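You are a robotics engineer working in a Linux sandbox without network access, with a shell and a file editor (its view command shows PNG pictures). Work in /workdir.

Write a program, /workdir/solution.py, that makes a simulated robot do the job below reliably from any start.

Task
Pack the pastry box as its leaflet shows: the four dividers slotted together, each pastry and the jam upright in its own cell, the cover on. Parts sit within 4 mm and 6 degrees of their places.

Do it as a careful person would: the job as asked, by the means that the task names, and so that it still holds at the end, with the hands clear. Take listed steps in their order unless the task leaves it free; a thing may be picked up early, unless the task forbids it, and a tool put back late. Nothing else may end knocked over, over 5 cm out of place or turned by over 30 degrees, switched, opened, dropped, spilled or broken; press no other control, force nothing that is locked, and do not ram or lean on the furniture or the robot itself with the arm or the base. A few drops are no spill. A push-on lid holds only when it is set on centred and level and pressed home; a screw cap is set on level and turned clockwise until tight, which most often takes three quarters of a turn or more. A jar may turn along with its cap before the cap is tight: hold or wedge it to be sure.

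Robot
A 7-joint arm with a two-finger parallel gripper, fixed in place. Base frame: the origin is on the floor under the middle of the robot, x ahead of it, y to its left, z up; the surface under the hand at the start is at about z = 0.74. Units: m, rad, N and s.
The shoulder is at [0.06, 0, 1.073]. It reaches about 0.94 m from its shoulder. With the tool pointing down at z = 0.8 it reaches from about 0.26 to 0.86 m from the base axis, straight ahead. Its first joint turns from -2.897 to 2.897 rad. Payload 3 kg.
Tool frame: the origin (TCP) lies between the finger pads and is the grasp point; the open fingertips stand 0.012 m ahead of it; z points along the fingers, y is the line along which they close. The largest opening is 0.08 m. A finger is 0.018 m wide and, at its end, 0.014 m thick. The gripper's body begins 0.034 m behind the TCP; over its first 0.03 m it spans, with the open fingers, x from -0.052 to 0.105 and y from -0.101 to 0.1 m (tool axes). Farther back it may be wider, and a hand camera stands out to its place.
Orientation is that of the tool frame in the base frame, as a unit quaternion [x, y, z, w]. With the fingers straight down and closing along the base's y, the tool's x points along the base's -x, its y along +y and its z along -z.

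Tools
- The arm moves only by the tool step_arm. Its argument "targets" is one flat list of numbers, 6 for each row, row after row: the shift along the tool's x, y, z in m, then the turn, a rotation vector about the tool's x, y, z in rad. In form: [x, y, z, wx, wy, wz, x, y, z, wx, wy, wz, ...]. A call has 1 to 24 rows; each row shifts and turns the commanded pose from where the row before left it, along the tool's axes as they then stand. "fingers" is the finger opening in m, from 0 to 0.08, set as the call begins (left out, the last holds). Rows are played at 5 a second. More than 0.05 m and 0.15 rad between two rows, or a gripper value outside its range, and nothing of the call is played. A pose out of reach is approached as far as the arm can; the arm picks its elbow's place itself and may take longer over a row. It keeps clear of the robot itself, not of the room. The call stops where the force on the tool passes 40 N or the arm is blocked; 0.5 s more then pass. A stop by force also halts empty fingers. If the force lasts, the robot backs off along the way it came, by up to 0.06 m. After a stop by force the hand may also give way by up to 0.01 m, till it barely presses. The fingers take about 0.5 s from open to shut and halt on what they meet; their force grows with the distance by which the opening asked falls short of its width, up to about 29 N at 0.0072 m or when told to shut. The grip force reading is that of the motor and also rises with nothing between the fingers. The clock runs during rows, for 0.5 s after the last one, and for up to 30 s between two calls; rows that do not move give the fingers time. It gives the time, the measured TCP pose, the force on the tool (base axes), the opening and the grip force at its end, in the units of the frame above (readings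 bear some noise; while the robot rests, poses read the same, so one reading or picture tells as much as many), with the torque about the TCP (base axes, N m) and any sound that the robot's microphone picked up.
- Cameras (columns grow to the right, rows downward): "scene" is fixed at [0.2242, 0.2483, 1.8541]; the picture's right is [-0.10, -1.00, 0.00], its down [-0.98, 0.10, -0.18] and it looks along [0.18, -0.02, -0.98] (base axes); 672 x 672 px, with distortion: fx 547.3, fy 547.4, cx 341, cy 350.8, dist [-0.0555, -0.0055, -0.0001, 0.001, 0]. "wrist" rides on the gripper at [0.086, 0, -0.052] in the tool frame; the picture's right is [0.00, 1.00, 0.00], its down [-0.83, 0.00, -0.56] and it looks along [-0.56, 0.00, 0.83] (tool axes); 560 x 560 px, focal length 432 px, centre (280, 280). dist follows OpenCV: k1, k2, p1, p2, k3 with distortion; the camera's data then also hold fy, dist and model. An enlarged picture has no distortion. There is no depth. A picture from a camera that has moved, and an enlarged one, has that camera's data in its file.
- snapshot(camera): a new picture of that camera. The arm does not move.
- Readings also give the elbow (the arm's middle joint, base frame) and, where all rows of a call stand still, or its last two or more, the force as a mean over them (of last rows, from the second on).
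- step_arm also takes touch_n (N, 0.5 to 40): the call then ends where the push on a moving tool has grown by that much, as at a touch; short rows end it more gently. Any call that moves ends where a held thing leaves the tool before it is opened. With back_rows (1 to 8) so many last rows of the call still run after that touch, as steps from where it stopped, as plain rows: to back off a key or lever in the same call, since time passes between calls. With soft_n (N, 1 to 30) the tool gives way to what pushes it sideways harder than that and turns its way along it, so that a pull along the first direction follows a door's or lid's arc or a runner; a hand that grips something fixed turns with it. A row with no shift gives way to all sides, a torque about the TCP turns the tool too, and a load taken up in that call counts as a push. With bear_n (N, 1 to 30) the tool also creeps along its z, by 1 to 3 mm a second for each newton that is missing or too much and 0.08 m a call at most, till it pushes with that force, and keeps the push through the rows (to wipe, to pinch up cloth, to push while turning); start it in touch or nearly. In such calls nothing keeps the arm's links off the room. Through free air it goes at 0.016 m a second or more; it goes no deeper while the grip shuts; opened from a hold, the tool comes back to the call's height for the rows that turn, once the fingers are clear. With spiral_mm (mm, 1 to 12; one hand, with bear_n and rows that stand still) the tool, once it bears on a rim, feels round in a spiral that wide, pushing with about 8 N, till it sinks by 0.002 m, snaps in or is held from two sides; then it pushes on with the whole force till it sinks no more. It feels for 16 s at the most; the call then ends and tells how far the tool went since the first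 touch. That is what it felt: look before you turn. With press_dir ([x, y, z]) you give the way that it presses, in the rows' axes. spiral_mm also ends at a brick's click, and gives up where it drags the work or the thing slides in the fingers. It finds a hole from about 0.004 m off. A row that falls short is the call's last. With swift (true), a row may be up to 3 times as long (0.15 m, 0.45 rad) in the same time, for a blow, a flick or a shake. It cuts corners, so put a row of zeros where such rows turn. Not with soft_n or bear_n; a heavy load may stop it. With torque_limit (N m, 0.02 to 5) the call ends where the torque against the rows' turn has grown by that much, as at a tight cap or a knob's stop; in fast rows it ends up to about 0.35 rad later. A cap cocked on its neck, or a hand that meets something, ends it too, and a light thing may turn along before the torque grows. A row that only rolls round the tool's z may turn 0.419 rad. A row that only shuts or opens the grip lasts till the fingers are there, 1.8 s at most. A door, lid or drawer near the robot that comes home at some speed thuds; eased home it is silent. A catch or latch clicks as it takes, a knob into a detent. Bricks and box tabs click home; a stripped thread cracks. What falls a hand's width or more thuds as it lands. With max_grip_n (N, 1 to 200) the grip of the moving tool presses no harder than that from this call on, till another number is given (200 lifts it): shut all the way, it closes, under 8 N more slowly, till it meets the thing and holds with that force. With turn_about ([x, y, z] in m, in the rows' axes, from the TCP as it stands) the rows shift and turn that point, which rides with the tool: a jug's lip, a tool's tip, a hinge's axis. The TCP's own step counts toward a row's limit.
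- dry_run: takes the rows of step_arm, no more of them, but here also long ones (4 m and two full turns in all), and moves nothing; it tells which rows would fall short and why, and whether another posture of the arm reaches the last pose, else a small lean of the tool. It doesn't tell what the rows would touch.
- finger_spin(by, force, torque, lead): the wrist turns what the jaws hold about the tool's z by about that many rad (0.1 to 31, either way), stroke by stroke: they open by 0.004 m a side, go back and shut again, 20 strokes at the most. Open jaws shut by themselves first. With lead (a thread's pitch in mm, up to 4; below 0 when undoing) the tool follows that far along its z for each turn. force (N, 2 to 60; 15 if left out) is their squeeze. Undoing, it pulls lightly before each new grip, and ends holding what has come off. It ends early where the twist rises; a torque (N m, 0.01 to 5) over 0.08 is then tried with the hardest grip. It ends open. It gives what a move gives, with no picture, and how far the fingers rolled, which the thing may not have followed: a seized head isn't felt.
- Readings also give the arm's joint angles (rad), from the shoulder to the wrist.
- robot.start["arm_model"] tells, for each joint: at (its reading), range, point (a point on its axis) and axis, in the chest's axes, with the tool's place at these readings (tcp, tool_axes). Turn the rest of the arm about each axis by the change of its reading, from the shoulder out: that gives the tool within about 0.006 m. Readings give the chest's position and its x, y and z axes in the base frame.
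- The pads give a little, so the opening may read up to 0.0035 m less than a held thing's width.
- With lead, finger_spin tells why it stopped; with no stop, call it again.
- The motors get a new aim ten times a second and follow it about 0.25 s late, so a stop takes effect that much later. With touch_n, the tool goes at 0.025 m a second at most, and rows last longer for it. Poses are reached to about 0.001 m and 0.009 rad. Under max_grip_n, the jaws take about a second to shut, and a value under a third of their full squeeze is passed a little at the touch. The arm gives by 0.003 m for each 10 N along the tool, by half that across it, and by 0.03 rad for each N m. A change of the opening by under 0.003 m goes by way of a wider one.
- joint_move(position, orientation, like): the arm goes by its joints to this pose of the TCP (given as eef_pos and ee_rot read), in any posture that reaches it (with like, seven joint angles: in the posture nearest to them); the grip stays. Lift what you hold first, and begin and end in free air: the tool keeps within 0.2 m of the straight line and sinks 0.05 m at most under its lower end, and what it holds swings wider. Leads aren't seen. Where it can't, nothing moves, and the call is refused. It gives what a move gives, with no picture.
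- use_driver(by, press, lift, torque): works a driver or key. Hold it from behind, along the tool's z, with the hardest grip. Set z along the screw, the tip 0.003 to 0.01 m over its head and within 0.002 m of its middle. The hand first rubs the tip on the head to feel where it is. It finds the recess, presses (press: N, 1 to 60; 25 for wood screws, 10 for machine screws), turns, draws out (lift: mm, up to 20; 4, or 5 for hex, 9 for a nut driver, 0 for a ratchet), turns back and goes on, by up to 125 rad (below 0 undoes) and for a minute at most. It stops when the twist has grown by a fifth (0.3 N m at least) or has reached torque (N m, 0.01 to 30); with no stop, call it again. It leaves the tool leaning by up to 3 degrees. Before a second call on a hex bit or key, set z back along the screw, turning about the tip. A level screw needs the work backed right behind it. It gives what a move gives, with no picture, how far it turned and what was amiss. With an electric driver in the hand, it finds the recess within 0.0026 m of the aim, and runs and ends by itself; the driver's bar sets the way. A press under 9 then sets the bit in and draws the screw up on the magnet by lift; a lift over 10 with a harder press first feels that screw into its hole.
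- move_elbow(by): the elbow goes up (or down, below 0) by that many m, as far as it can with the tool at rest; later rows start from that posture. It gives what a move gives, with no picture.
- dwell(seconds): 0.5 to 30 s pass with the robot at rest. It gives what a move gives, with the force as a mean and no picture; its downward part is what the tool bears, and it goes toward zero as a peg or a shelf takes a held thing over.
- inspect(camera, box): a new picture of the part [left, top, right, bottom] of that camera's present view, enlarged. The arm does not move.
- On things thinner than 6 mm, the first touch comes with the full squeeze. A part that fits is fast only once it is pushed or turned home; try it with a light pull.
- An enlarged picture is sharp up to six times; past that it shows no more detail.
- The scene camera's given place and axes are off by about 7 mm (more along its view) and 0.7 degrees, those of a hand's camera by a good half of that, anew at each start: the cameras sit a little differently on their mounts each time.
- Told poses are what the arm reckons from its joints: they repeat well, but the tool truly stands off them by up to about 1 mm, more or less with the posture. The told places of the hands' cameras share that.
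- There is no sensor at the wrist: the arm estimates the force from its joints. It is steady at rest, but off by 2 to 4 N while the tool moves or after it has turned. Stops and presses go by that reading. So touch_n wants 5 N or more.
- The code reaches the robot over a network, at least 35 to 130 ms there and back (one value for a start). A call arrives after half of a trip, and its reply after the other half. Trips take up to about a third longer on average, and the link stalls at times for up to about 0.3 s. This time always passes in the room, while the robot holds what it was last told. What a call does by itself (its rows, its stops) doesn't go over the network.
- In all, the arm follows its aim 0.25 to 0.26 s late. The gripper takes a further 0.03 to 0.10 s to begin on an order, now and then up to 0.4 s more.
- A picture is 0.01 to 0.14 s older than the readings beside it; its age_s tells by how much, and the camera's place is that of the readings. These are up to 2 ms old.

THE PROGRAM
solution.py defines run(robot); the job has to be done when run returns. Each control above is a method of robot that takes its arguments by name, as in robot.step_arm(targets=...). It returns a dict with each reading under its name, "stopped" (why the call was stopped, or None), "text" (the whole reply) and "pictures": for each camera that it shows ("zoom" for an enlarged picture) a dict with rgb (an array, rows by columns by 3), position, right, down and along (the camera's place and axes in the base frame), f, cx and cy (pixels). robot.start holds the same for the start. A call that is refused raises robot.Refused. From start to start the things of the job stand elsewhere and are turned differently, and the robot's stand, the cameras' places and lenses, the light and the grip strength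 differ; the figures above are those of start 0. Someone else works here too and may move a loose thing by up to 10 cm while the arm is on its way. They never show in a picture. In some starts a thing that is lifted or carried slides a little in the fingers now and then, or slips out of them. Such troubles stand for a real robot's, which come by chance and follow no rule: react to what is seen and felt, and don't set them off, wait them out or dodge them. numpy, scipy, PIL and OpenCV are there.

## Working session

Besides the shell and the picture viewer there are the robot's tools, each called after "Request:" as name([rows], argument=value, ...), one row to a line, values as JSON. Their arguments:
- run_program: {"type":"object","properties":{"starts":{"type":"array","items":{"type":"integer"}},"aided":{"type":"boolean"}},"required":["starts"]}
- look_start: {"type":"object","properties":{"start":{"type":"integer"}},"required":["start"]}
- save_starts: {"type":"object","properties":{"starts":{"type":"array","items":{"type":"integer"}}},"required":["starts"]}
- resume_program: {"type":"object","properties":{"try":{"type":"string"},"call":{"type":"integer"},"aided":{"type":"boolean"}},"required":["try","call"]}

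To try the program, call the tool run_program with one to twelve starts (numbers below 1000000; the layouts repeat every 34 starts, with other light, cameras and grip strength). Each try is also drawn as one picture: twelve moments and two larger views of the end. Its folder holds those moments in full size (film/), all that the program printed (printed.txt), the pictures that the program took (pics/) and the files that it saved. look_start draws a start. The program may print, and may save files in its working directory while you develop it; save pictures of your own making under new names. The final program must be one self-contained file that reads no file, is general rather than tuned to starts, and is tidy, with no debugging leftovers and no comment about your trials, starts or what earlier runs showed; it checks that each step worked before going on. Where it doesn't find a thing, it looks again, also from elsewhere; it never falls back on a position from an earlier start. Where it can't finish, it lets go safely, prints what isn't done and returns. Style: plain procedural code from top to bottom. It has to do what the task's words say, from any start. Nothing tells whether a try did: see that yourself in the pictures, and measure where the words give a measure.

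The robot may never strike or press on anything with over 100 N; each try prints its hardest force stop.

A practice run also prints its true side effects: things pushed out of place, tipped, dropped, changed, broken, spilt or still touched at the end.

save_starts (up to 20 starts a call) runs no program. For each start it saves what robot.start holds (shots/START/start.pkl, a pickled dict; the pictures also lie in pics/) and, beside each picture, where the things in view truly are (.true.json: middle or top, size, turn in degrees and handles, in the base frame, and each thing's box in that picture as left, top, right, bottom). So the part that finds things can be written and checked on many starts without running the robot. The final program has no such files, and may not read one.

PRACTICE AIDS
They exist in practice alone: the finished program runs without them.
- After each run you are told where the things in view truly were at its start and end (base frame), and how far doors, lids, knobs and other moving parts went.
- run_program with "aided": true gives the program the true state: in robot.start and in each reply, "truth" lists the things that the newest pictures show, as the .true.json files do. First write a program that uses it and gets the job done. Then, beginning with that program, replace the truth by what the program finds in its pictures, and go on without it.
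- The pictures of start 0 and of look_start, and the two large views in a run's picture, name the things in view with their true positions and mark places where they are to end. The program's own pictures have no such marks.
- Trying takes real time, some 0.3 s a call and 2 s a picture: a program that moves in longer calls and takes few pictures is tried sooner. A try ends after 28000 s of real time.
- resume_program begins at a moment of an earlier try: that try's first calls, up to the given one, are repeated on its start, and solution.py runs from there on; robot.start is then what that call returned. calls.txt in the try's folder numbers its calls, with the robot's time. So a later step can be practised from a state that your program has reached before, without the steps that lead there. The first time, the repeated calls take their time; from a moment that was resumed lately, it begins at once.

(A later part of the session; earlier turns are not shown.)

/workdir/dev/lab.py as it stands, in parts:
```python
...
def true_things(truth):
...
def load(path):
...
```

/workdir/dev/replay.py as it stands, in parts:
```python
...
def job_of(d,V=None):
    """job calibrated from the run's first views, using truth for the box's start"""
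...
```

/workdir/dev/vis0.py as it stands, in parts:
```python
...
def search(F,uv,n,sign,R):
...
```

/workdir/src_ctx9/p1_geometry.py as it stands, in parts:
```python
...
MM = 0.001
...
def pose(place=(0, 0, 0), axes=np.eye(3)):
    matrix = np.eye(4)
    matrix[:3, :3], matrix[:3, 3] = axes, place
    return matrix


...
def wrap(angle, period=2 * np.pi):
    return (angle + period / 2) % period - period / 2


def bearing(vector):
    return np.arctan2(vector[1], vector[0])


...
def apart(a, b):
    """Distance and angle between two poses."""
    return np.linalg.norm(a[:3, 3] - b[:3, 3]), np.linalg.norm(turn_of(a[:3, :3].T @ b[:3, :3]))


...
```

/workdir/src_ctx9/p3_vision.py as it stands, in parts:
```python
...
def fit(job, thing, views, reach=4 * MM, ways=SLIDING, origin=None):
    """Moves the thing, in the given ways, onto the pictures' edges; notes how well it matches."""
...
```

```bash
cd /workdir && cat src/p9_job.py
```

```text
# ---------------------------------------------------------------- taking and laying

HOVER = 0.07
GENTLE = 6


def holding(job):
    """The grip that the fingers really have on their load."""
    return SimpleNamespace(held=inverse(job.hold), width=job.gap)


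def in_pads(kind, hold):
    """Where a thing sits in the tool's frame once the pads have closed on it."""
    if kind in PASTRIES:
        return hold
    face = np.eye(3)[np.argmax(np.abs(hold[1, :3]))]
    normal = hold[:3, :3] @ face
    return pose(axes=swing(normal, np.sign(normal[1]) * Y)) @ hold @ pose(-(normal @ hold[:3, 3]) * face)


def raised(job, tool):
    """The pose straight above this one in which the hand carries its load."""
    parts = corners(tool @ job.hold, MODELS[job.held.kind].blocks), corners(tool, HAND)
    return shifted(tool, (job.table + CARRY - np.vstack(parts)[:, 2].min()) * Z)


def way_out(job):
    """The least shift from which a pastry rises clear of what overhangs it."""
    load, blocks = job.held, MODELS[job.held.kind].blocks

    def worth(shift):
        rising = min(room_of(job, shifted(load.pose, shift + rise * MM * Z), blocks, [load]) for rise in (4, 11, 18, 25))
        beside = room_for_hand(job, shifted(job.tool, shift + 2 * MM * Z), job.gap, [load]) + 3 * MM
        return min(rising, beside, 4 * MM) - 0.2 * np.linalg.norm(shift)

    shifts = [far * MM * level(angle) for far in (0, 4, 8, 12, 16) for angle in np.arange(8) * np.pi / 4]
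    return max(shifts, key=worth) if load.kind in PASTRIES else 0 * Z


def feel_down(job, tool):
    """Goes to a pose until something is touched; a stop that was for no touch does not come twice."""
    for _ in range(2):
        move(job, [tool], touch_n=GENTLE)
        if apart(job.tool, tool)[0] < 3 * MM:
            return True
    return False


def approach(job, plan, views):
    """Comes to hover over the planned grip, looking at the thing until its place is sure."""
    thing, grip, take = plan.thing, plan.grip, plan.take
    for _ in range(3):
        aim = thing.pose
        if not travel(job, shifted(aim @ grip.pose, HOVER * take.way)):
            return None
        views = views + [look(job)]
        there = refit(job, thing, views[-1:], 6 * MM)
        if there is False or (there is None and not refit(job, thing, views, 6 * MM)):
            lose(job, thing)
            return None
        refit(job, thing, views, 2 * MM)
        for other in job.things:
            if other.kind in ("pan", "cover") and other is not thing and spread(other.pose, aim) < 0.25:
                refit(job, other, views, 2 * MM)
        take = taking(job, thing, grip)
        far, angle = apart(aim, thing.pose)
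        if take is None or (far < 3 * MM and angle < 0.1):
            break
    return take


def take_hold(job, thing, width, true):
    """Shuts the fingers on the thing and lifts it; tells whether they hold it."""
    set_fingers(job, 0, GENTLE if thing.kind in PASTRIES else 2 * GENTLE if is_flat(thing) else 200)
    less, more = (2, 1) if thing.kind not in PASTRIES else (5, 5) if true else (12, 8)
    if not width - less * MM < job.gap < width + more * MM:
        return False
    job.gripped, planned = look(job), thing.pose
    if thing.kind in PASTRIES:
        refit(job, thing, [job.gripped], (6 if true else 12) * MM)
        far, angle = apart(planned, thing.pose)
        if true and far < 4.5 * MM and angle < 0.1:
            line = measured(job)[:3, 1]
            middle = planned[:3, 3] + line * (line @ (measured(job) - planned)[:3, 3])
            thing.pose = pose(middle, between(planned, thing.pose, 0.5)[:3, :3])
    job.held, job.hold = thing, in_pads(thing.kind, inverse(measured(job)) @ thing.pose)
    loose = shifted(job.tool, 2 * MM * Z)
    aside = shifted(loose, way_out(job))
    move(job, [loose, aside, raised(job, aside)], 1)
    return True


def pick_up(job, plan, views):
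    """Takes the thing as planned; tells whether the fingers hold it."""
    thing, grip = plan.thing, plan.grip
    take = approach(job, plan, views)
    if take is None:
        return False
    if is_upright(thing) and thing not in contents(job):
        thing.origin = thing.pose
    tool = thing.pose @ grip.pose
    move(job, [shifted(tool, HOVER * take.way)], 0, fingers=float(take.gap))
    set_fingers(job, take.gap)
    if feel_down(job, tool):
        if is_flat(thing):
            move(job, [shifted(tool, -3.5 * MM * Z)])
        if take_hold(job, thing, grip.width, grip.true):
            return job.held is not None
        set_fingers(job, take.gap)
    thing.spoilt.append(tool)
    move(job, [shifted(job.tool, HOVER * take.way)])
    return False


def check_hold(job, view):
    """Sees whether a pastry has slid between the pads, and notes where it sits now; tells how far it went."""
    if job.held.kind not in PASTRIES:
        return 0
    slide, job.gripped = slide_between(job, job.gripped, view), view
    job.hold = slide @ job.hold
    job.held.pose = measured(job) @ job.hold
    return np.linalg.norm(apply(slide, 10 * MM * Z) - 10 * MM * Z) + 0.02 * apart(slide, np.eye(4))[1]


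def check_box(job, view):
    """Fits the box anew, or finds it again; tells whether this view was enough."""
    box = known(job, "box")
    if refit(job, box, [view], 5 * MM):
        return True
    if not refit(job, box, overlook(job, box.pose[:3, 3])):
        lose(job, box)
        find_missing(job, "box")
    return False


def hover_over(job, aim):
    """Carries the load to above its goal and lines it up there; gives the way to lay it, or None."""
    thing, lay = job.held, None
    for _ in range(5):
        goal = aim() if job.held else None
        last, lay = lay, goal is not None and laying(job, thing, holding(job), goal)
        if not lay:
            break
        if last and apart(last.tool, lay.tool)[0] < 3 * MM and apart(last.tool, lay.tool)[1] < 0.05:
            return lay
        if not travel(job, raised(job, lay.tool)):
            break
        view, box = look(job), known(job, "box")
        check_hold(job, view)
        if box and thing.kind != "cover" and spread(box.pose, lay.end) < 0.1 and not check_box(job, view):
            lay = None
    return None


def lower(job, lay):
    """Lowers a pastry to where it is let go; tells whether it got there without sliding."""
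    box = known(job, "box")
    boxed = box and spread(box.pose, lay.end) < 0.1
    move(job, [shifted(lay.tool, (job.tool[2, 3] - lay.tool[2, 3]) * Z)], 1)
    feel_down(job, lay.tool)
    if job.held is None or job.tool[2, 3] - lay.tool[2, 3] > (6 if boxed else 15) * MM:
        return False
    return not boxed or check_hold(job, look(job)) < 3.5 * MM


def ease_in(job, lay):
    """Eases a divider or the cover onto its seat, feeling about where it meets an edge; tells whether it got there."""
    height = 27 * MM
    if not feel_down(job, shifted(lay.tool, height * Z)):
        return False
    for along, across in ((0, 0), (1, 0), (-1, 0), (0, 1), (0, -1), (2, 0), (-2, 0)):
        seat = shifted(lay.tool, lay.end[:3, :3] @ (along, across, 0) * 1.2 * MM)
        line_up(job, shifted(seat, height * Z))
        move(job, [shifted(seat, rise * Z) for rise in np.arange(-1.5 * MM, height, 2.5 * MM)[::-1]], touch_n=GENTLE)
        short = job.tool[2, 3] - seat[2, 3]
        if job.held is None or short < 5 * MM:
            move(job, [shifted(job.tool, -short * Z)], 1)
            return job.held is not None
        height = short + 4 * MM
        move(job, [shifted(job.tool, 4 * MM * Z)], 1)
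    return False


def let_go(job, gap):
    """Opens the fingers and rises clear of what they held."""
    thing, job.held = job.held, None
    set_fingers(job, gap)
    move(job, [shifted(job.tool, HOVER * Z)])
    return thing


def check_laid(job, thing):
    """Sees where a thing has come to rest, and loses it if it does not stand as it was laid."""
    def stands(views, reach):
        if thing in contents(job) and thing.kind != "cover":
            refit(job, known(job, "box"), views, 3 * MM)
        return refit(job, thing, views, reach) and thing.match > (0.62 if thing.kind in PASTRIES else 0.5)

    there = thing.kind != "cover" and stands([look(job)], (2 if thing.kind in DIVIDERS else 7) * MM)
    if there and thing.kind in PASTRIES:
        return
    set_fingers(job, WIDE)
    views = overlook(job, thing.pose[:3, 3], 0.28)
    if not (there or stands(views, 7 * MM)):
        lose(job, thing)
    if thing.kind in DIVIDERS and known(job, "box"):
        refit(job, known(job, "box"), views, 3 * MM)
        check_dividers(job, views)


def lay_down(job, aim):
    """Brings the load to its goal and sees where it has come to rest; tells whether it let go there."""
    for _ in range(3):
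        lay = hover_over(job, aim)
        if lay is None:
            break
        if (lower if job.held.kind in PASTRIES else ease_in)(job, lay):
            thing = let_go(job, lay.gap)
            thing.pose = pose(np.r_[thing.pose[:2, 3], lay.end[2, 3]],
                              swing(thing.pose[:3, :3] @ lay.end[2, :3], Z) @ thing.pose[:3, :3])
            check_laid(job, thing)
            return True
        move(job, [raised(job, job.tool) if job.held else shifted(job.tool, HOVER * Z)])
    return False


def stand_up(job, spot):
    """Drops a flat divider against the rack's rails, tips it upright between the fingers and lifts it."""
    thing, lay = job.held, hover_over(job, lambda: spot)
    if lay is None:
        return
    feel_down(job, lay.tool)
    if job.held is None:
        return
    job.held = None
    set_fingers(job, 26 * MM)
    foot = np.r_[spot[:2, 3], job.table] + 0.8 * MM * spot[:3, 2]
    thing.pose = pose(foot + 10 * MM * Z, swing(spot[:3, 2], Z) @ spot[:3, :3])
    low, deep, high = (pose(foot + (12 + tips) * MM * Z, lay.tool[:3, :3]) for tips in (1.5, 5, 14))
    move(job, [shifted(job.tool, 5 * MM * Z), high], fingers=36 * MM)
    feel_down(job, deep)
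    move(job, [low])
    set_fingers(job, 0, GENTLE)
    set_fingers(job, 0)
    move(job, [high])
    move(job, [deep], touch_n=GENTLE)
    set_fingers(job, 7 * MM)
    if not (feel_down(job, deep) and take_hold(job, thing, 3 * MM, True)):
        let_go(job, 26 * MM)
        lose(job, thing)


def set_down_here(job):
    """Lowers the load until it touches something, and lets go of it."""
    lowest = corners(job.held.pose, MODELS[job.held.kind].blocks)[:, 2].min()
    move(job, [shifted(job.tool, (job.table - lowest) * Z)], touch_n=GENTLE)
    if job.held:
        lose(job, let_go(job, job.gap + 8 * MM))


def put_away(job):
    """Sets the load down on a free place, or back where it came from."""
    thing = job.held
    if thing.kind not in PASTRIES and thing.origin is not None:
        lay_down(job, lambda: thing.origin)
    for tilt in TILTS if thing.kind in PASTRIES else [0]:
        if job.held and (spot := parking(job, thing, holding(job), None, tilt)) is not None:
            lay_down(job, lambda: spot)
    if job.held:
        set_down_here(job)


# ---------------------------------------------------------------- the job

def places_in_box():
    """What goes where in the box's frame, in the leaflet's order."""
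    places = [("long divider", pose((0, s * CELL[1] / 2, FLOOR + 10 * MM))) for s in (1, -1)]
    places += [("short divider", pose((s * CELL[0] / 2, 0, FLOOR + 10 * MM), turn(np.pi / 2 * Z))) for s in (-1, 1)]
    for row, kinds in enumerate(ROWS):
        places += [(kind, pose(CELL * (column - 1, 1 - row, 0) + FLOOR * Z)) for column, kind in enumerate(kinds)]
    return [SimpleNamespace(kind=kind, pose=where, tries=0, mends=0)
            for kind, where in places + [("cover", pose(2 * MM * Z))]]


def goal_of(job, place):
    return known(job, "box").pose @ place.pose if known(job, "box") else None


def occupant(job, place):
    """The thing of the right kind that stands in or close to this place, if there is one."""
    return next((thing for thing in contents(job) if thing.kind == place.kind and is_upright(thing)
                 and apart(thing.pose, goal_of(job, place))[0] < 15 * MM), None)


def misfit(job, place):
    """How far a place's occupant is off, as a share of the 4 mm and 6 degrees that are allowed,
    or for a long divider of the play that the slots of the short ones leave."""
    thing = occupant(job, place)
    if thing is None:
        return np.inf
    local, period = inverse(goal_of(job, place)) @ thing.pose, MODELS[thing.kind].period
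    twist = abs(wrap(bearing(local[:3, 0]), period)) if period else 0
    angle = np.hypot(twist, np.arccos(np.clip(local[2, 2], -1, 1)))
    slots = abs(local[1, 3]) + twist * CELL[0] / 2 if thing.kind == "long divider" else 0
    return max(np.linalg.norm(local[:3, 3]) / (4 * MM), angle / np.radians(6), slots / (1.5 * MM))


def next_place(job):
    """The first place that is empty or worth mending; the more mends have failed, the more is let pass."""
    return next((place for place in job.places if misfit(job, place) > (0.75, 1, 1, 1, 99)[min(place.mends, 4)]), None)


def next_move(job, place):
    """A plan toward filling a place. What is in the way in the box, or has fallen into it, comes first."""
    packed, there = [occupant(job, other) for other in job.places], occupant(job, place)
    loose = [thing for thing in job.things if thing.kind in PASTRIES + DIVIDERS and thing not in packed]
    if place.kind == "long divider" and (across := [thing for thing in contents(job) if thing.kind == "short divider"]):
        return side_step(job, across, None, loose)
    strays = sorted((thing for thing in loose if thing in contents(job)), key=lambda thing: spread(thing.pose, goal_of(job, place)))
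    own = [there] if there else [thing for thing in job.things if thing.kind == place.kind and thing not in packed]
    if strays:
        own = [thing for thing in own if thing in strays]
        loose += [thing for thing in packed if thing and thing.kind in PASTRIES]
    return (best_plan(job, own, goal_of(job, place))
            or side_step(job, own or strays, goal_of(job, place) if own else None, loose))


def fill(job, place):
    """One move toward filling a place in the box."""
    place.mends += occupant(job, place) is not None
    plan, lost = next_move(job, place), len(job.lost)
    if plan is None:
        for thing in job.things:
            thing.spoilt = []
        return
    set_fingers(job, WIDE)
    views = overlook(job, plan.thing.pose[:3, 3], spin=posture(plan.thing.pose @ plan.grip.pose)[3])
    refresh(job, views, plan.thing.pose)
    if is_flat(plan.thing):
        read_slots(job, plan.thing, views)
    plan = next_move(job, place) if len(job.lost) == lost else None
    if plan is None:
        return
    thing, spot, tumbled = plan.thing, plan.spot, not is_upright(plan.thing)
    if pick_up(job, plan, views) and is_flat(thing):
        stand_up(job, spot)
        spot, tumbled = None, False
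    if job.held:
        lay_down(job, lambda: goal_of(job, place) if spot is None else spot)
        if job.held:
            put_away(job)
        if tumbled and thing in job.things:
            lose(job, thing)


def look_over_box(job):
    """Makes sure of the box and of all the pastries in it before they are covered."""
    box = known(job, "box")
    set_fingers(job, WIDE)
    views = overlook(job, box.pose[:3, 3], 0.3, 2)
    if refit(job, box, views, 5 * MM):
        check_contents(job, views)
    else:
        lose(job, box)


def run(robot):
    scene = robot.start["pictures"]["scene"]
    aim = scene["position"] + np.array(scene["along"]) * (TABLE - scene["position"][2]) / scene["along"][2]
    job = SimpleNamespace(robot=robot, reading=robot.start, gap=robot.start["finger_gap"],
                          held=None, hold=None, gripped=None, things=[], lost=[], riders=[], places=places_in_box(),
                          side=bearing(aim - SHOULDER), surveys=0, mount=MOUNT, doubt=4 * MM, table=TABLE, neutral=0.0)
    job.tool = measured(job)
    try:
        get_bearings(job)
        for kind in PASTRIES + ("cover",):
            if missing(job, kind):
                find_missing(job, kind)
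        while place := next_place(job):
            place.tries += 1
            if place.tries > 12:
                raise RuntimeError(f"the {place.kind} did not get into its place")
            if job.lost or missing(job, place.kind):
                find_missing(job, place.kind)
            if place.kind == "cover" and known(job, "box") and not occupant(job, place):
                look_over_box(job)
            if known(job, "box") and next_place(job) is place:
                fill(job, place)
    except (RuntimeError, ValueError, robot.Refused) as trouble:
        print("Stopped:", trouble)
        if job.held:
            set_down_here(job)
    undone = [place.kind for place in job.places if misfit(job, place) > 1]
    print("Not in place: " + ", ".join(undone) if undone else "The box is packed.")
```

```bash
cd /workdir && cat dev/build.py dev/hook.py dev/xlib.py dev/lab.py dev/replay.py dev/ed.py dev/sum.py; cat dev/x4.py
```

```text
import glob,sys
s='\n\n'.join(open(f).read().rstrip('\n')+'\n' for f in sorted(glob.glob('/workdir/src/p*.py')))
if 'debug' in sys.argv: s+=open('/workdir/dev/hook.py').read()
if 'exp' in sys.argv: s+=open('/workdir/dev/xlib.py').read()
for a in sys.argv[1:]:
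    if a.endswith('.py'): s+='\n'+open(a).read()
open('/workdir/solution.py','w').write(s); compile(s,'solution.py','exec'); print(len(s.split('\n')),'lines')


# ======== debug hook (development only) ========
import pickle, time, traceback, os
_NAMES={'pastry box':'box','box cover':'cover','pastry pan':'pan','leaflet':'leaflet','long divider':'long divider','short divider':'short divider','mini chocolate roll':'chocolate roll','mini cinnamon swirl':'swirl','mini croissant':'croissant','mini brioche':'brioche','mini jam pot':'jam'}
_D=SimpleNamespace(log=[],out=None,truth=[],job=None,t=0,n=0,depth=0,t0=time.time(),prev=[],fresh=None)
def _say(*a):
    _D.out.write('%3d %4.0f '%(_D.n,_D.t)+'  '*_D.depth+' '.join(str(x) for x in a)+'\n'); _D.out.flush()
def _r(v,k=1): return '['+' '.join('%.*f'%(k,x) for x in np.ravel(v))+']'
def _centre(t):
    h={'box':12.3,'cover':39,'pan':12.5,'chocolate roll':15.5,'swirl':15,'croissant':16,'brioche':19.5,'jam':21}.get(t.kind,0)
    return apply(t.pose,h*MM*Z) if t.kind!='leaflet' else t.pose[:3,3]+unit(t.pose[:3,1]*(1,1,0))*.0965
def _err(t):
    T=[u for u in _D.truth or [] if _NAMES.get(u['name'])==t.kind]
    if not T: return ''
    c=_centre(t); u=min(T,key=lambda u:np.linalg.norm(c-u['centre'])); per=MODELS[t.kind].period
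    if t.kind in('box','cover'): per=2*np.pi
    e=(c-u['centre'])*1000
    if t.kind=='leaflet': e[2]=0
    return 'err'+_r(e,0)+(' %.0fdeg'%np.degrees(wrap(bearing(t.pose[:3,0])-np.radians(u['yaw']),per)) if per else '')+(' tilt%d'%u['tilt'] if u['tilt']%180 else '')
def _th(t): return '%s@%s m%.2f s%.2f %s'%(t.kind[:5],_r(t.pose[:3,3]*1000,0),t.match,t.seen,_err(t))
class _Proxy:
    def __init__(s,robot):
        s._r=robot; s.start=robot.start; s.Refused=robot.Refused; _D.log.append(('start',{},s._slim(robot.start)))
    def _slim(s,r):
        r=dict(r); r['pictures']={k:dict(p,rgb=cv2.imencode('.png',p['rgb'])[1]) for k,p in r.get('pictures',{}).items()}; return r
    def __getattr__(s,name):
        def call(**k):
            r=getattr(s._r,name)(**k); _D.n+=1; _D.t=r.get('t',_D.t); _D.log.append((name,k,s._slim(r)))
            if r.get('stopped'): _say('STOP',r['stopped'][:70],_r(r.get('eef_pos',[]),4),_r(r.get('wrist_force',[])),r.get('finger_gap'))
            if 'out of reach' in r.get('text','') and name!='move_elbow': _say('OUT',[l[:150] for l in r['text'].split('\n') if 'out of reach' in l],r['joint angles'])
            snd=[l for l in r.get('text','').split('\n') if 'sound' in l or 'heard' in l or 'thud' in l]
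            if snd: _say('SOUND',snd)
            if r.get('truth'):
                _D.truth=r['truth']
                for u in r['truth']:
                    if u['name'] not in _NAMES: continue
                    same=[p for p in _D.prev if p['name']==u['name']]
                    p=min(same,key=lambda p:np.linalg.norm(np.array(p['centre'])-u['centre']),default=None)
                    d=np.linalg.norm(np.array(p['centre'])-u['centre']) if p else 9
                    if d>.0025:
                        if len(same)>=COUNTS[_NAMES[u['name']]]+(u['name']=='leaflet'):
                            h=_D.job.held if _D.job else None
                            if not(h and h.kind==_NAMES[u['name']]) and (d>.0045 and _D.fresh!=_NAMES[u['name']] or u['name']=='pastry box'): _say('TRUE',u['name'],'now',u['centre'],u['yaw'],u['tilt'],'nearest old %.0f mm'%(d*1000))
                        _D.prev.append(u)
            return r
        return call
def _wrap(name,before=None,after=None,nest=True):
    f=globals()[name]
    def g(*a,**k):
        if a and hasattr(a[0],'things'): _D.job=a[0]
        if before: _say(name,before(*a,**k))
        t=time.time(); _D.depth+=nest
        try: r=f(*a,**k)
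        finally: _D.depth-=nest
        if after: _say('=',name,after(r,*a,**k),'(%.0fs)'%(time.time()-t) if time.time()-t>4 else '')
        return r
    globals()[name]=g
def _plan(p):
    g=p.grip.pose; tip=apply(g,7*MM*Z); st=posture(p.thing.pose@g)
    return '%s u%.0f tip%.0f across%.0f lean%.0f spin%.1f r%.2f cost%.1f gap%.0f %s%s'%(_th(p.thing),tip[0]/MM,tip[2]/MM-5,np.degrees(bearing(g[:3,1]))%180,np.degrees(np.linalg.norm(st[4:])),st[3],st[1],p.cost,p.take.gap/MM,'' if is_upright(p.thing) else 'TUMBLED%.0f '%np.degrees(np.arccos(p.thing.pose[2,2])),'' if p.spot is None else 'PARK'+_r(p.spot[:2,3],3)+' t%.0f'%np.degrees(np.arccos(min(1,p.spot[2,2]))))
def _admit(job,guesses,least,f=admit):
    old=list(job.things); f(job,guesses,least)
    for t in job.things:
        if not any(t is o for o in old): _say('found',_th(t),'' if is_upright(t) or t.kind=='leaflet' else 'TUMBLED%.0f'%np.degrees(np.arccos(t.pose[2,2])))
admit=_admit
def _refit(job,thing,views,reach=4*MM,f=refit):
    b=thing.pose; r=f(job,thing,views,reach)
    import inspect as _i
    who=_i.stack()[1].function
    if who!='refresh' or r is False or apart(b,thing.pose)[0]>2*MM: _say('refit',who,r,_th(thing),'moved %.1f %.1f'%(apart(b,thing.pose)[0]/MM,np.degrees(apart(b,thing.pose)[1])))
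    return r
refit=_refit
def _check_hold(job,view,f=check_hold):
    r=f(job,view)
    if job.held.kind in PASTRIES: _say('hold',_th(job.held),'gap %.1f'%(job.reading['finger_gap']/MM),'CHANGED %.1f'%(r/MM) if r else '')
    return r
check_hold=_check_hold
def _route(job,goal,f=route):
    p=f(job,goal); room=min(room_on_way(job,t) for t in p)
    if room<0.004: _say('TIGHT route %.1f'%(room/MM))
    return p
route=_route
_wrap('calibrate',None,lambda r,job,box,views:'%d of %d table %.4f mount %s %s'%(r,len(views),job.table,_r((job.mount[:3,3]-MOUNT[:3,3])/MM),_th(box)))
_wrap('get_bearings',None,lambda r,job:'missing %s'%[k for k in COUNTS if missing(job,k)])
_wrap('fill',lambda job,p:'%d %s ---------- real %.0fs'%([q is p for q in job.places].index(True),p.kind,time.time()-_D.t0))
_wrap('find_missing',lambda job,k:'%s lost %s'%(k,[t.kind for t in job.lost]),lambda r,job,k:[k for k in COUNTS if missing(job,k)])
_wrap('pick_up',lambda job,p,v:_plan(p),lambda r,job,p,v:'%s gap %.1f'%(r,job.reading['finger_gap']/MM))
for _n in ('lower','ease_in'): _wrap(_n,None,lambda r,job,lay:'%s drop %.1f off %s F %s'%(r,lay.drop/MM,_r((measured(job)[:3,3]-lay.tool[:3,3])/MM),_r(job.reading['wrist_force'])),False)
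def _mis(job,t):
    for p in job.places:
        if occupant(job,p) is t:
            l=inverse(goal_of(job,p))@t.pose
            return 'misfit %.2f off %s %.1f'%(misfit(job,p),_r(l[:3,3]/MM),np.degrees(wrap(bearing(l[:3,0]),MODELS[t.kind].period or 1e-9)))
    return 'aside'
def way_out(job,f=way_out):
    r=f(job)
    if np.hypot(*r[:2])>MM: _say('WAYOUT',_r(r/MM))
    return r
_wrap('stand_up',None,lambda r,job,s:'%s gap %.1f %s'%(bool(job.held),job.reading['finger_gap']/MM,_th(job.held) if job.held else ''))
def line_up(job,tool,f=line_up):
    a=measured(job)[:2,3]-tool[:2,3]; n=_D.n; f(job,tool); _say('line_up',_D.n-n,_r(a/MM),_r((measured(job)[:2,3]-tool[:2,3])/MM))
def check_dividers(job,views,f=check_dividers):
    T=[t for t in contents(job) if t.kind in DIVIDERS]; f(job,views); _say('dividers',' '.join('%.2f/%.2f'%(t.match,t.seen) for t in T))
_wrap('set_down_here',lambda job:'')
_wrap('look_over_box',None,lambda r,job:' '.join('%.2f'%misfit(job,p) for p in job.places[:-1]))
_wrap('check_laid',None,lambda r,job,t:'%s %s'%(_th(t),_mis(job,t)))
_f=let_go
def let_go(job,gap):
    _D.fresh=job.held.kind; return _f(job,gap)
_f2=fill
def fill(job,i):
    _D.fresh=None; return _f2(job,i)
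_wrap('lose',lambda job,t:_th(t))
_wrap('put_away',lambda job:'held')
_wrap('side_step',None,lambda r,*a:bool(r))
def _verdict(T):
    B=[u for u in T if u['name']=='pastry box']
    if not B: B=[u for u in _D.prev if u['name']=='pastry box'][-1:]
    b=pose(np.r_[B[0]['centre'][:2],.74],turn(np.radians(B[0]['yaw'])*Z)); out=[]
    for p in places_in_box():
        g=b@p.pose; C=[u for u in (_D.last if p.kind!='cover' else T) if _NAMES.get(u['name'])==p.kind]
        g=(_D.lastbox if p.kind!='cover' else b)@p.pose
        if not C: out.append('%s?'%p.kind[:3]); continue
        u=min(C,key=lambda u:np.linalg.norm(u['centre'][:2]-g[:2,3])); per=MODELS[p.kind].period
        d=np.linalg.norm(u['centre'][:2]-g[:2,3])/MM; a=abs(np.degrees(wrap(np.radians(u['yaw'])-bearing(g[:3,0]),per))) if per else 0; tl=min(u['tilt'],180-u['tilt']) if p.kind in DIVIDERS else u['tilt']
        if d>2.6 or a>3.5 or tl>3: out.append('%s %.1fmm %.0fdeg t%d'%(p.kind[:3],d,a,tl))
    return out
def look_over_box(job,f=look_over_box):
    f(job); _D.last=_D.truth; B=[u for u in _D.truth if u['name']=='pastry box']
    if B: _D.lastbox=pose(np.r_[B[0]['centre'][:2],.74],turn(np.radians(B[0]['yaw'])*Z))
_run=run
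def run(robot):
    _D.out=open('debug.txt','w')
    try: _run(_Proxy(robot))
    except Exception: _say(traceback.format_exc()); print(traceback.format_exc()[-600:])
    finally:
        try: _say('TRUTH',_verdict(_D.truth))
        except Exception as e: _say('TRUTH ?',e)
        _say('END real %.0fs'%(time.time()-_D.t0))
        if type(robot).__name__!='Fake': pickle.dump(_D.log,open('calls.pkl','wb'))

import os,re
np.set_printoptions(precision=1,suppress=True,linewidth=200)
NAMES={'pastry box':'box','box cover':'cover','pastry pan':'pan','leaflet':'leaflet','long divider':'long divider','short divider':'short divider','mini chocolate roll':'chocolate roll','mini cinnamon swirl':'swirl','mini croissant':'croissant','mini brioche':'brioche','mini jam pot':'jam'}
def true_things(truth):
    out=[]
    for t in truth:
        k=NAMES.get(t['name'])
        if not k: continue
        c=np.array(t['centre']); R=turn(np.radians(t['yaw'])*Z)
        if k in DIVIDERS:
            P=pose(c,R@turn(np.pi/2*X) if 45<t['tilt']<135 else R)
        elif k=='leaflet': P=pose([c[0],c[1],.74]-R[:,1]*.0965,R)@MODELS[k].rests[0]
        else: P=pose([c[0],c[1],t['foot_top_z'][0]],R)
        out.append(new_thing(k,P))
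    S=sorted([t for t in out if t.kind=='short divider'],key=lambda t:np.hypot(t.pose[0,3]-.06,t.pose[1,3]))
    if len(S)==2 and abs(spread(S[0].pose,S[1].pose)-.03)<.003 and S[0].pose[2,3]<.7525:
        y=unit(S[1].pose[:3,3]-S[0].pose[:3,3]); a=bearing(S[0].pose[:3,0]); y2=level(a+np.pi/2)
        if y2@y<0: y2=-y2
        c=(S[0].pose[:3,3]+S[1].pose[:3,3])/2-.03*y2; c[2]=.74
        out.append(new_thing('rack',pose(c,np.c_[np.cross(y2,Z),y2,Z])))
    return out

def xjob(robot):
    job=SimpleNamespace(robot=robot,reading=robot.start,gap=.08,held=None,hold=None,things=[],lost=[],contents=[],mistakes=[],side=.8,mount=MOUNT,doubt=.001,table=.74,neutral=.17)
    job.tool=measured(job); job.things=true_things([t for t in robot.start['truth'] if not(t['name']=='leaflet' and t['centre'][0]<0.3 and t['centre'][1]>.9)])
    m=re.search(r'start(\d+)',os.getcwd()); job.number=int(m.group(1)) if m else None
    return job
def nearest(job,name,p):
    return min([t for t in job.reading['truth'] if name in t['name']],key=lambda t:np.linalg.norm(np.array(t['centre'])-p))
def snap(job,name):
    r=job.robot.snapshot(camera='wrist'); cv2.imwrite(name+'.png',r['pictures']['wrist']['rgb'][:,:,::-1]); return r
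import glob, pickle, sys, time, os
for _f in sorted(glob.glob('/workdir/src/p*.py')): exec(compile(open(_f).read(),_f,'exec'))
np.set_printoptions(precision=4,suppress=True,linewidth=200)
NAMES={'pastry box':'box','box cover':'cover','pastry pan':'pan','leaflet':'leaflet','long divider':'long divider','short divider':'short divider','mini chocolate roll':'chocolate roll','mini cinnamon swirl':'swirl','mini croissant':'croissant','mini brioche':'brioche','mini jam pot':'jam'}
def true_things(truth):
    out=[]
    for t in truth:
        k=NAMES.get(t['name'])
        if not k: continue
        c=np.array(t['centre']); R=turn(np.radians(t['yaw'])*Z)
        if k in DIVIDERS:
            P=pose(c,R@turn(np.pi/2*X) if 45<t['tilt']<135 else R)
        elif k=='leaflet': P=pose([c[0],c[1],.74]-R[:,1]*.0965,R)@MODELS[k].rests[0]
        else: P=pose([c[0],c[1],t['foot_top_z'][0]],R)
        out.append(new_thing(k,P))
    S=sorted([t for t in out if t.kind=='short divider'],key=lambda t:np.hypot(t.pose[0,3]-.06,t.pose[1,3]))
    if len(S)==2 and abs(spread(S[0].pose,S[1].pose)-.03)<.003 and S[0].pose[2,3]<.7525:
        y=unit(S[1].pose[:3,3]-S[0].pose[:3,3]); a=bearing(S[0].pose[:3,0]); y2=level(a+np.pi/2)
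        if y2@y<0: y2=-y2
        c=(S[0].pose[:3,3]+S[1].pose[:3,3])/2-.03*y2; c[2]=.74
        out.append(new_thing('rack',pose(c,np.c_[np.cross(y2,Z),y2,Z])))
    return out
def load(path):
    L=pickle.load(open(path,'rb')); V=[]; T=[]
    for l in L:
        for t in l['truth'] or []:
            if not any(t['name']==u['name'] and np.linalg.norm(np.array(t['centre'])-u['centre'])<.003 for u in T): T.append(t)
        if l['tag']=='scene' or l['pic']['position'][2]>1.35: continue
        v=new_view(l['pic'],l['pose'][0],l['gap']); v.tag=l['tag']; v.rgb=l['pic']['rgb']; V.append(v)
    job=SimpleNamespace(mount=MOUNT.copy(),things=[],doubt=.004,table=.74,mistakes=[],neutral=np.median([v.usual[1] for v in V if v.tag=='survey'] or [.17]))
    return job,V,true_things(T)
def calibrated(path):
    job,V,T=load(path); box=[t for t in T if t.kind=='box'][0]; b=new_thing('box',box.pose.copy())
    job.q=calibrate(job,b,[v for v in V if v.tag in('cal','survey')]); job.doubt=.001; job.table=b.pose[2,3]; job.box=b
    return job,V,T
def draw(job,view,things,scale=1,crop=None,size=None,base=None):
    im=(view.rgb if base is None else base)[:,:,::-1].copy(); o=np.zeros(2)
    if crop is not None:
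        c=project(job,view,crop[0][None])[0]; r=crop[1]*view.f/np.linalg.norm(crop[0]-eye(job,view)[:3,3]); scale=size/(2*r); o=c-r
        im=cv2.warpAffine(im,np.array([[scale,0,-o[0]*scale],[0,scale,-o[1]*scale]]),(size,size),flags=cv2.INTER_CUBIC)
    elif scale!=1: im=cv2.warpAffine(im,np.array([[scale,0,0],[0,scale,0.]]),(int(560*scale),)*2,flags=cv2.INTER_LINEAR)
    for t in things:
        rows=visible_edges(job,t,view); ok=in_sight(job,view,rows[:,:3],t)
        for p in (project(job,view,rows[ok,:3])-o)*scale: cv2.circle(im,tuple(np.int32(p*8)),8,(255,255,0),-1,cv2.LINE_AA,3)
    return im
def sheet(path,ims,cols):
    ims=list(ims)
    while len(ims)%cols: ims.append(np.zeros_like(ims[0]))
    cv2.imwrite(path,np.vstack([np.hstack(ims[i:i+cols]) for i in range(0,len(ims),cols)]))
def label(im,s):
    cv2.putText(im,s,(3,13),0,0.45,(255,255,255),1,cv2.LINE_AA); return im
def err(t,u):
    per=MODELS[t.kind].period
    return np.round(np.r_[(t.pose[:3,3]-u.pose[:3,3])*1000,np.degrees(wrap(bearing(t.pose[:3,0])-bearing(u.pose[:3,0]),per)) if per else 0],1)
exec(open('/workdir/dev/replay.py').read())
# usage: exec after lab.py; replay(run_dir, stop_at_call) -> job at that call (raises Stop inside)
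class Stop(BaseException): pass
class Fake:
    replay=1
    class Refused(Exception): pass
    def __init__(s,d,stop=10**9):
        s.L=pickle.load(open(d+'/calls.pkl','rb')); s.i=0; s.stop=stop; s.start=s.full(s.L[0][2])
    def full(s,r):
        r=dict(r); r['pictures']={k:dict(p,rgb=cv2.imdecode(p['rgb'],1)) for k,p in r.get('pictures',{}).items()}; return r
    def __getattr__(s,name):
        def call(**k):
            s.i+=1
            if s.i>s.stop or s.i>=len(s.L): raise Stop()
            n,k0,r=s.L[s.i]
            if n!=name: print('DIVERGED at',s.i,n,name); raise Stop()
            return s.full(r)
        return call
def rundir(x): return '/workdir/runs/'+x if os.path.isdir('/workdir/runs/'+x) else sorted(glob.glob('/workdir/runs/%s*'%x))[-1] if not os.path.isdir(x) else x
def views_of(d):
    """dict call number -> view (with rgb, truth)"""
    L=pickle.load(open(rundir(d)+'/calls.pkl','rb')); V={}; last=L[0][2]
    for i,(n,k,r) in enumerate(L):
        if 'eef_pos' in r: last=r
        if n=='snapshot' and 'wrist' in r['pictures']:
            p=dict(r['pictures']['wrist']); p['rgb']=cv2.imdecode(p['rgb'],1)
            v=new_view(p,last['eef_pos'],last['finger_gap']); v.rgb=p['rgb']; v.truth=r.get('truth'); v.n=i; V[i]=v
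    return V
def job_of(d,V=None):
    """job calibrated from the run's first views, using truth for the box's start"""
    V=V or views_of(d); first=[V[k] for k in sorted(V)[:13]]
    T=[]
    for v in first:
        for t in v.truth or []:
            if not any(t['name']==u['name'] and np.linalg.norm(np.array(t['centre'])-u['centre'])<.003 for u in T): T.append(t)
    T=true_things(T); box=[t for t in T if t.kind=='box'][0]
    job=SimpleNamespace(mount=MOUNT.copy(),things=[],doubt=.004,table=.74,mistakes=[],held=None,lost=[],neutral=np.median([v.usual[1] for v in first[:5]]))
    b=new_thing('box',box.pose.copy()); job.q=calibrate(job,b,first); job.doubt=.001; job.box=b
    return job,V,T
def sub(path,*pairs):
    p='/workdir/'+path; s=open(p).read()
    for a,b in zip(pairs[::2],pairs[1::2]):
        assert s.count(a)==1,(path,s.count(a),a[:80])
        s=s.replace(a,b)
    open(p,'w').write(s)
def between(path,a,b,new):
    p='/workdir/'+path; s=open(p).read(); i=s.index(a); j=s.index(b,i+1) if b else len(s)
    open(p,'w').write(s[:i]+new+s[j:])
import sys,glob,re,pickle,numpy as np
exec(open('/workdir/dev/lab.py').read())
W=int(os.environ.get('W',125)); N=int(os.environ.get('N',14))
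def final(d):
    try: L=pickle.load(open(d+'/calls.pkl','rb'))
    except Exception: return ''
    return ''
for d in sorted(sum([glob.glob('/workdir/runs/%s*'%a) for a in sys.argv[1:]],[])):
    if not os.path.exists(d+'/debug.txt'): continue
    T=open(d+'/debug.txt').read().split('\n'); out=[]; fills=0
    for l in T:
        s=re.sub(r'\s+',' ',l).strip(); b=s.split(' ',2)[-1]
        if b.startswith('fill'): fills+=1; continue
        e=re.search(r'err\[(\S+) (\S+) (\S+)\]',b); big=e and max(abs(float(x)) for x in e.groups())>3
        m=re.search(r'misfit (\S+)',b)
        if (b.startswith(('TRUE','OUT','SOUND','TIGHT','lose','put_away','Trace','File','= side_step False','= stand_up','set_down','TRUTH','WAYOUT')) or 'Error' in l or (b.startswith('STOP') and 'changed by as much' not in b) or 'CHANGED' in b or 'PARK' in b or 'TUMBLED' in b or 'SLID' in b
            or b.startswith(('= pick_up False','= lower False','= ease_in False')) or (b.startswith('found') and big and not b.startswith(('found leaf','found pan'))) or (m and .7<float(m.group(1))<5) or (b.startswith('= check_laid') and big)
            or (b.startswith('= get_bearings') and "['long divider', 'short divider']" not in b) or (b.startswith('= find_missing') and not b.startswith('= find_missing []'))):
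            line=s.split(' ')[0]+' '+b[:W]
            if not out or out[-1].split(' ',1)[1]!=line.split(' ',1)[1]: out.append(line)
    print('==',os.path.basename(d),'fills',fills,T[-2][-16:],open(d+'/printed.txt').read().strip()[:60].replace('\n',' '))
    for l in out[:N]: print('  ',l)
    if len(out)>N: print('   ... %d more'%(len(out)-N))
def run(robot):
    job=xjob(robot); job.gap=robot.start['finger_gap']; c=np.array([.382,.439,.759]); name='croissant'
    box=known(job,'box'); t=nearest(job,name,c); goal=box.pose@pose(CELL*np.sign(apply(inverse(box.pose),c))*(1,1,0)+FLOOR*Z)
    if abs(wrap(bearing(goal[:3,0])-np.radians(t['yaw'])))>1.5: goal=goal@pose(axes=turn(np.pi*Z))
    def now():
        t=nearest(job,name,c); return pose(np.r_[t['centre'][:2],.743],turn(np.radians(t['yaw'])*Z)),t['tilt']
    def rel(p): l=inverse(goal)@p; return np.r_[l[:2,3]*1000,np.degrees(bearing(l[:3,0]))]
    h0=bearing(-job.tool[:3,0]); flip=0 if abs(wrap(h0-bearing(goal[:3,0])))<1.5 else np.pi
    def at(p,tip): return p@pose((tip+12)*MM*Z,downward(flip))
    for force,tip,want in ((2,24,(0,0,10)),(2,24,(0,0,0)),(4,24,(0,0,-12)),(4,24,(0,0,0)),(3,24,(0,4,0)),(3,24,(0,-3,0)),(3,24,(2,0,0)),(3,24,(-1,0,0)),(3,25.5,(0,0,15)),(3,25.5,(0,0,0)),(6,24,(0,0,15)),(6,24,(0,0,0))):
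        p,_=now(); w=goal@pose((want[0]*MM,want[1]*MM,0),turn(np.radians(want[2])*Z))
        set_fingers(job,.044); move(job,[at(p,tip+10),at(p,tip)],touch_n=8)
        set_fingers(job,0,force); g=job.gap; z=job.reading['eef_pos'][2]-at(p,tip)[2,3]; a=now()
        move(job,[at(w,tip)]); b=now(); g2=job.reading['finger_gap']
        set_fingers(job,.044); move(job,[at(w,tip+10)]); e=now(); bx=nearest(job,'pastry box',c)
        print('F',force,'tip',tip,'want',want,'gap %.1f %.1f rise %.1f'%(g*1000,g2*1000,z*1000),rel(p),rel(a[0]),rel(b[0]),'end',rel(e[0]),'tilt',a[1],b[1],e[1],'box',(np.array(bx['centre'][:2])-box.pose[:2,3])*1000)
```

```bash
cd /workdir && cp -r src src_ctx10 && grep -h "refit take_hold" runs/02[012]*/debug.txt | awk '{n=NF; if ($(n-1)>3.0 || $n>4.5) print}' | cut -c1-150; grep -h "refit take_hold" runs/02[012]*/debug.txt | wc -l; grep -h "refit take_hold" runs/02[012]*/debug.txt | grep -vc True; python - <<'E'
import pickle
L=pickle.load(open('/workdir/runs/022_start16/calls.pkl','rb'))
for n,k,r in L[::-1]:
    if r.get('truth'):
        for t in r['truth']:
            if 'croiss' in t['name']: print(t)
        break
E
```

```text
302  531     refit take_hold True choco@[563 411 739] m0.62 s0.83 err[-8 6 -6] -2deg tilt7 moved 5.1 0.5
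441  830     refit take_hold True jam@[393 342 742] m0.51 s0.68 err[-3 4 -4] moved 4.0 0.0
485  910     refit take_hold True choco@[534 436 762] m0.78 s0.64 err[-0 -2 -0] -15deg tilt83 moved 7.4 37.3
532 1012     refit take_hold True choco@[535 434 762] m0.70 s0.69 err[-0 -2 -0] -23deg tilt83 moved 4.7 22.6
333  627     refit take_hold True choco@[536 446 767] m0.54 s0.80 err[-1 0 1] 19deg tilt163 moved 2.8 18.2
151  291     refit take_hold True crois@[507 112 740] m0.75 s0.39 err[0 0 0] 6deg moved 0.4 7.1
316  607     refit take_hold True crois@[87 497 740] m0.75 s0.84 err[0 0 0] 3deg moved 1.4 4.8
334  594     refit take_hold True crois@[744 299 740] m0.79 s0.49 err[0 1 0] -0deg tilt2 moved 5.3 6.7
354  635     refit take_hold True crois@[746 304 740] m0.80 s0.51 err[-1 1 0] 14deg moved 0.7 14.1
151  315     refit take_hold True crois@[500 165 740] m0.77 s0.78 err[-1 -1 -0] -1deg tilt1 moved 5.5 6.3
349  679     refit take_hold True crois@[622 427 740] m0.65 s0.66 err[-7 -6 -0] 0deg moved 4.5 15.5
324  616     refit take_hold True crois@[835 154 740] m0.74 s0.90 err[0 -1 -0] 3deg moved 6.7 7.1
356  733     refit take_hold True swirl@[424 313 742] m0.70 s0.60 err[1 -3 -1] moved 3.2 0.0
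285  543     refit take_hold True choco@[669 -13 740] m0.74 s0.90 err[0 1 -0] 1deg moved 2.1 14.7
411  773     refit take_hold True crois@[524 376 742] m0.71 s0.81 err[-0 -0 1] 1deg moved 3.4 5.3
514 1163     refit take_hold True jam@[186 354 767] m0.68 s0.70 err[7 -2 -14] tilt91 moved 7.0 0.0
544 1241     refit take_hold True jam@[215 354 757] m0.68 s0.78 err[1 0 -3] tilt91 moved 2.6 5.2
674 1478     refit take_hold True crois@[593 279 741] m0.70 s0.87 err[-1 -1 -0] 9deg moved 1.2 9.1
230  503     refit take_hold True crois@[690 292 769] m0.55 s0.88 err[-116 -53 7] -85deg moved 2.5 13.8
276  625     refit take_hold True crois@[678 205 742] m0.57 s0.83 err[-74 37 1] -113deg moved 3.7 2.6
341  639     refit take_hold True crois@[658 239 741] m0.61 s0.84 err[-1 3 0] -8deg moved 2.3 6.9
158  312     refit take_hold True crois@[830 58 740] m0.66 s0.89 err[-0 -1 -0] -5deg moved 3.2 0.6
198  423     refit take_hold True crois@[689 266 741] m0.68 s0.85 err[1 -1 0] 1deg moved 1.4 5.9
325
10
{'name': 'mini croissant', 'centre': [0.493, 0.476, 0.761], 'size': [0.055, 0.038, 0.032], 'yaw': 144.0, 'tilt': 109, 'foot_top_z': [0.727, 0.796]}
{'name': 'mini croissant', 'centre': [0.686, 0.3, 0.759], 'size': [0.055, 0.038, 0.032], 'yaw': 118.0, 'tilt': 84, 'foot_top_z': [0.725, 0.793]}
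```

```bash
cd /workdir && cat > dev/t43.py <<'E'
exec(open('/workdir/dev/lab.py').read())
import re
for d in sorted(glob.glob('/workdir/runs/02[12]*')):
    L=[l for l in open(d+'/debug.txt') if 'refit take_hold' in l and 'crois' in l]
    if not L: continue
    job,V,T=job_of(d)
    for l in L:
        n=int(l.split()[0]); v=V[n]; m=re.search(r'@\[(\S+) (\S+) (\S+)\]',l); p=np.array([float(x) for x in m.groups()])*MM
        tt=true_things(v.truth); u=min([t for t in tt if t.kind=='croissant'],key=lambda t:np.linalg.norm(t.pose[:3,3]-p))
        if np.linalg.norm(u.pose[:3,3]-p)>.012: continue
        job.things=[t for t in tt if t.kind!='leaflet']; out=[]
        for reach in (1.8,3,6):
            u0=u.pose; fit(job,u,[v],reach*MM); out.append('%.2f %4.1f %5.1f'%(u.match,apart(u0,u.pose)[0]/MM,np.degrees(wrap(bearing(u.pose[:3,0])-bearing(u0[:3,0]))))); u.pose=u0
        print(os.path.basename(d),n,'s%.2f'%u.seen,' | '.join(out),'|| was',' '.join(l.split()[-4:]))
E
python dev/t43.py
```

```text
021_start0 144 s0.84 0.74  1.3   1.9 | 0.74  1.3   2.0 | 0.74  1.3   2.0 || was 2deg moved 0.7 1.4
021_start0 324 s0.83 0.75  0.8  -0.5 | 0.75  0.8  -0.5 | 0.75  0.8  -0.8 || was -1deg moved 0.5 0.4
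021_start0 366 s0.85 0.71  0.4   0.1 | 0.71  0.4   0.2 | 0.71  0.4   0.2 || was tilt1 moved 0.5 1.0
021_start10 247 s0.85 0.73  1.6   1.8 | 0.74  1.7   2.0 | 0.74  1.7   1.8 || was 2deg moved 0.5 1.6
021_start10 426 s0.84 0.65  1.4   0.2 | 0.68  1.8   1.2 | 0.66  1.6  -0.3 || was 1deg moved 1.4 0.6
021_start10 445 s0.84 0.69  1.9  -0.5 | 0.70  2.0   0.2 | 0.70  2.1   0.2 || was 1deg moved 0.7 1.9
021_start11 151 s0.77 0.76  0.7  -0.3 | 0.75  0.8  -1.3 | 0.75  0.8  -1.3 || was tilt1 moved 5.5 6.3
021_start11 171 s0.83 0.75  0.5   1.4 | 0.75  0.5   1.5 | 0.75  0.5   1.4 || was 1deg moved 0.6 2.3
021_start11 349 s0.63 0.67  1.3   1.0 | 0.71  3.5   4.5 | 0.73  2.8   6.0 || was 0deg moved 4.5 15.5
021_start11 368 s0.83 0.72  0.4  -0.4 | 0.72  0.4  -0.5 | 0.72  0.4  -0.5 || was tilt1 moved 0.9 0.9
021_start12 148 s0.84 0.73  1.7   2.1 | 0.74  1.7   2.4 | 0.74  1.8   2.4 || was 2deg moved 0.7 2.6
021_start12 330 s0.88 0.70  0.7   0.9 | 0.69  0.8   0.9 | 0.69  0.8   0.8 || was 1deg moved 0.3 2.4
021_start14 172 s0.84 0.77  1.5  -0.9 | 0.76  1.5  -0.8 | 0.76  1.5  -0.8 || was tilt1 moved 0.7 1.4
021_start14 369 s0.88 0.75  0.8   0.3 | 0.74  0.8   0.1 | 0.75  0.8   0.3 || was 0deg moved 0.6 0.8
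021_start14 390 s0.85 0.71  1.8   2.9 | 0.71  1.8   3.1 | 0.71  1.8   3.3 || was 3deg moved 0.3 1.8
021_start15 145 s0.82 0.72  0.7  -0.7 | 0.73  0.7  -0.6 | 0.75  0.7  -0.4 || was tilt1 moved 0.4 3.0
021_start15 324 s0.90 0.73  0.9   2.6 | 0.74  1.0   2.9 | 0.73  0.9   2.9 || was 3deg moved 6.7 7.1
021_start15 343 s0.80 0.73  1.0   0.3 | 0.73  1.1   0.4 | 0.73  1.0   0.2 || was 0deg moved 0.3 1.4
021_start16 150 s0.86 0.74  0.8   1.7 | 0.74  0.8   2.0 | 0.74  0.8   2.1 || was 2deg moved 1.3 1.8
021_start16 345 s0.84 0.74  0.4   0.1 | 0.74  0.5   0.1 | 0.74  0.4   0.2 || was 0deg moved 1.1 0.5
021_start16 364 s0.86 0.72  0.7   0.5 | 0.73  0.7   0.4 | 0.73  0.7   0.6 || was 1deg moved 0.3 1.5Traceback (most recent call last):
  File "/workdir/dev/t43.py", line 6, in <module>
    job,V,T=job_of(d)
            ~~~~~~^^^
  File "<string>", line 30, in job_of
  File "<string>", line 21, in views_of
FileNotFoundError: [Errno 2] No such file or directory: '/workdir/runs/021_start18/calls.pkl'
```

```bash
cd /workdir && sed -i "s#for d in sorted(glob.glob('/workdir/runs/02\[12\]\*')):#for d in [d for d in sorted(glob.glob('/workdir/runs/020*')+glob.glob('/workdir/runs/021_start[34]')+glob.glob('/workdir/runs/022*')) if os.path.exists(d+'/calls.pkl')]:#" dev/t43.py && python dev/t43.py | awk '{print}' | cut -c1-130 | awk '{ if ($NF>3.5 || $6>3 || $6<-3 || $14>3 || $14<-3) print }'
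```

```text
Traceback (most recent call last):
  File "/workdir/dev/t43.py", line 9, in <module>
    tt=true_things(v.truth); u=min([t for t in tt if t.kind=='croissant'],key=lambda t:np.linalg.norm(t.pose[:3,3]-p))
                               ~~~^^^^^^^^^^^^^^^^^^^^^^^^^^^^^^^^^^^^^^^^^^^^^^^^^^^^^^^^^^^^^^^^^^^^^^^^^^^^^^^^^^^^
ValueError: min() iterable argument is empty
```

```bash
cd /workdir && sed -i "s#u=min(\[t for t in tt if t.kind=='croissant'\],key=lambda t:np.linalg.norm(t.pose\[:3,3\]-p))#u=min([t for t in tt if t.kind=='croissant'] or tt,key=lambda t:np.linalg.norm(t.pose[:3,3]-p))#" dev/t43.py && python dev/t43.py > /tmp/o.txt; wc -l /tmp/o.txt; cat /tmp/o.txt | cut -c1-130 | awk '{ if ($NF>3.5 || $6>3 || $6<-3 || $14>3 || $14<-3) print }'
```

```text
2 /tmp/o.txtTraceback (most recent call last):
  File "/workdir/dev/t43.py", line 9, in <module>
    tt=true_things(v.truth); u=min([t for t in tt if t.kind=='croissant'] or tt,key=lambda t:np.linalg.norm(t.pose[:3,3]-p))
                               ~~~^^^^^^^^^^^^^^^^^^^^^^^^^^^^^^^^^^^^^^^^^^^^^^^^^^^^^^^^^^^^^^^^^^^^^^^^^^^^^^^^^^^^^^^^^^
ValueError: min() iterable argument is empty
```

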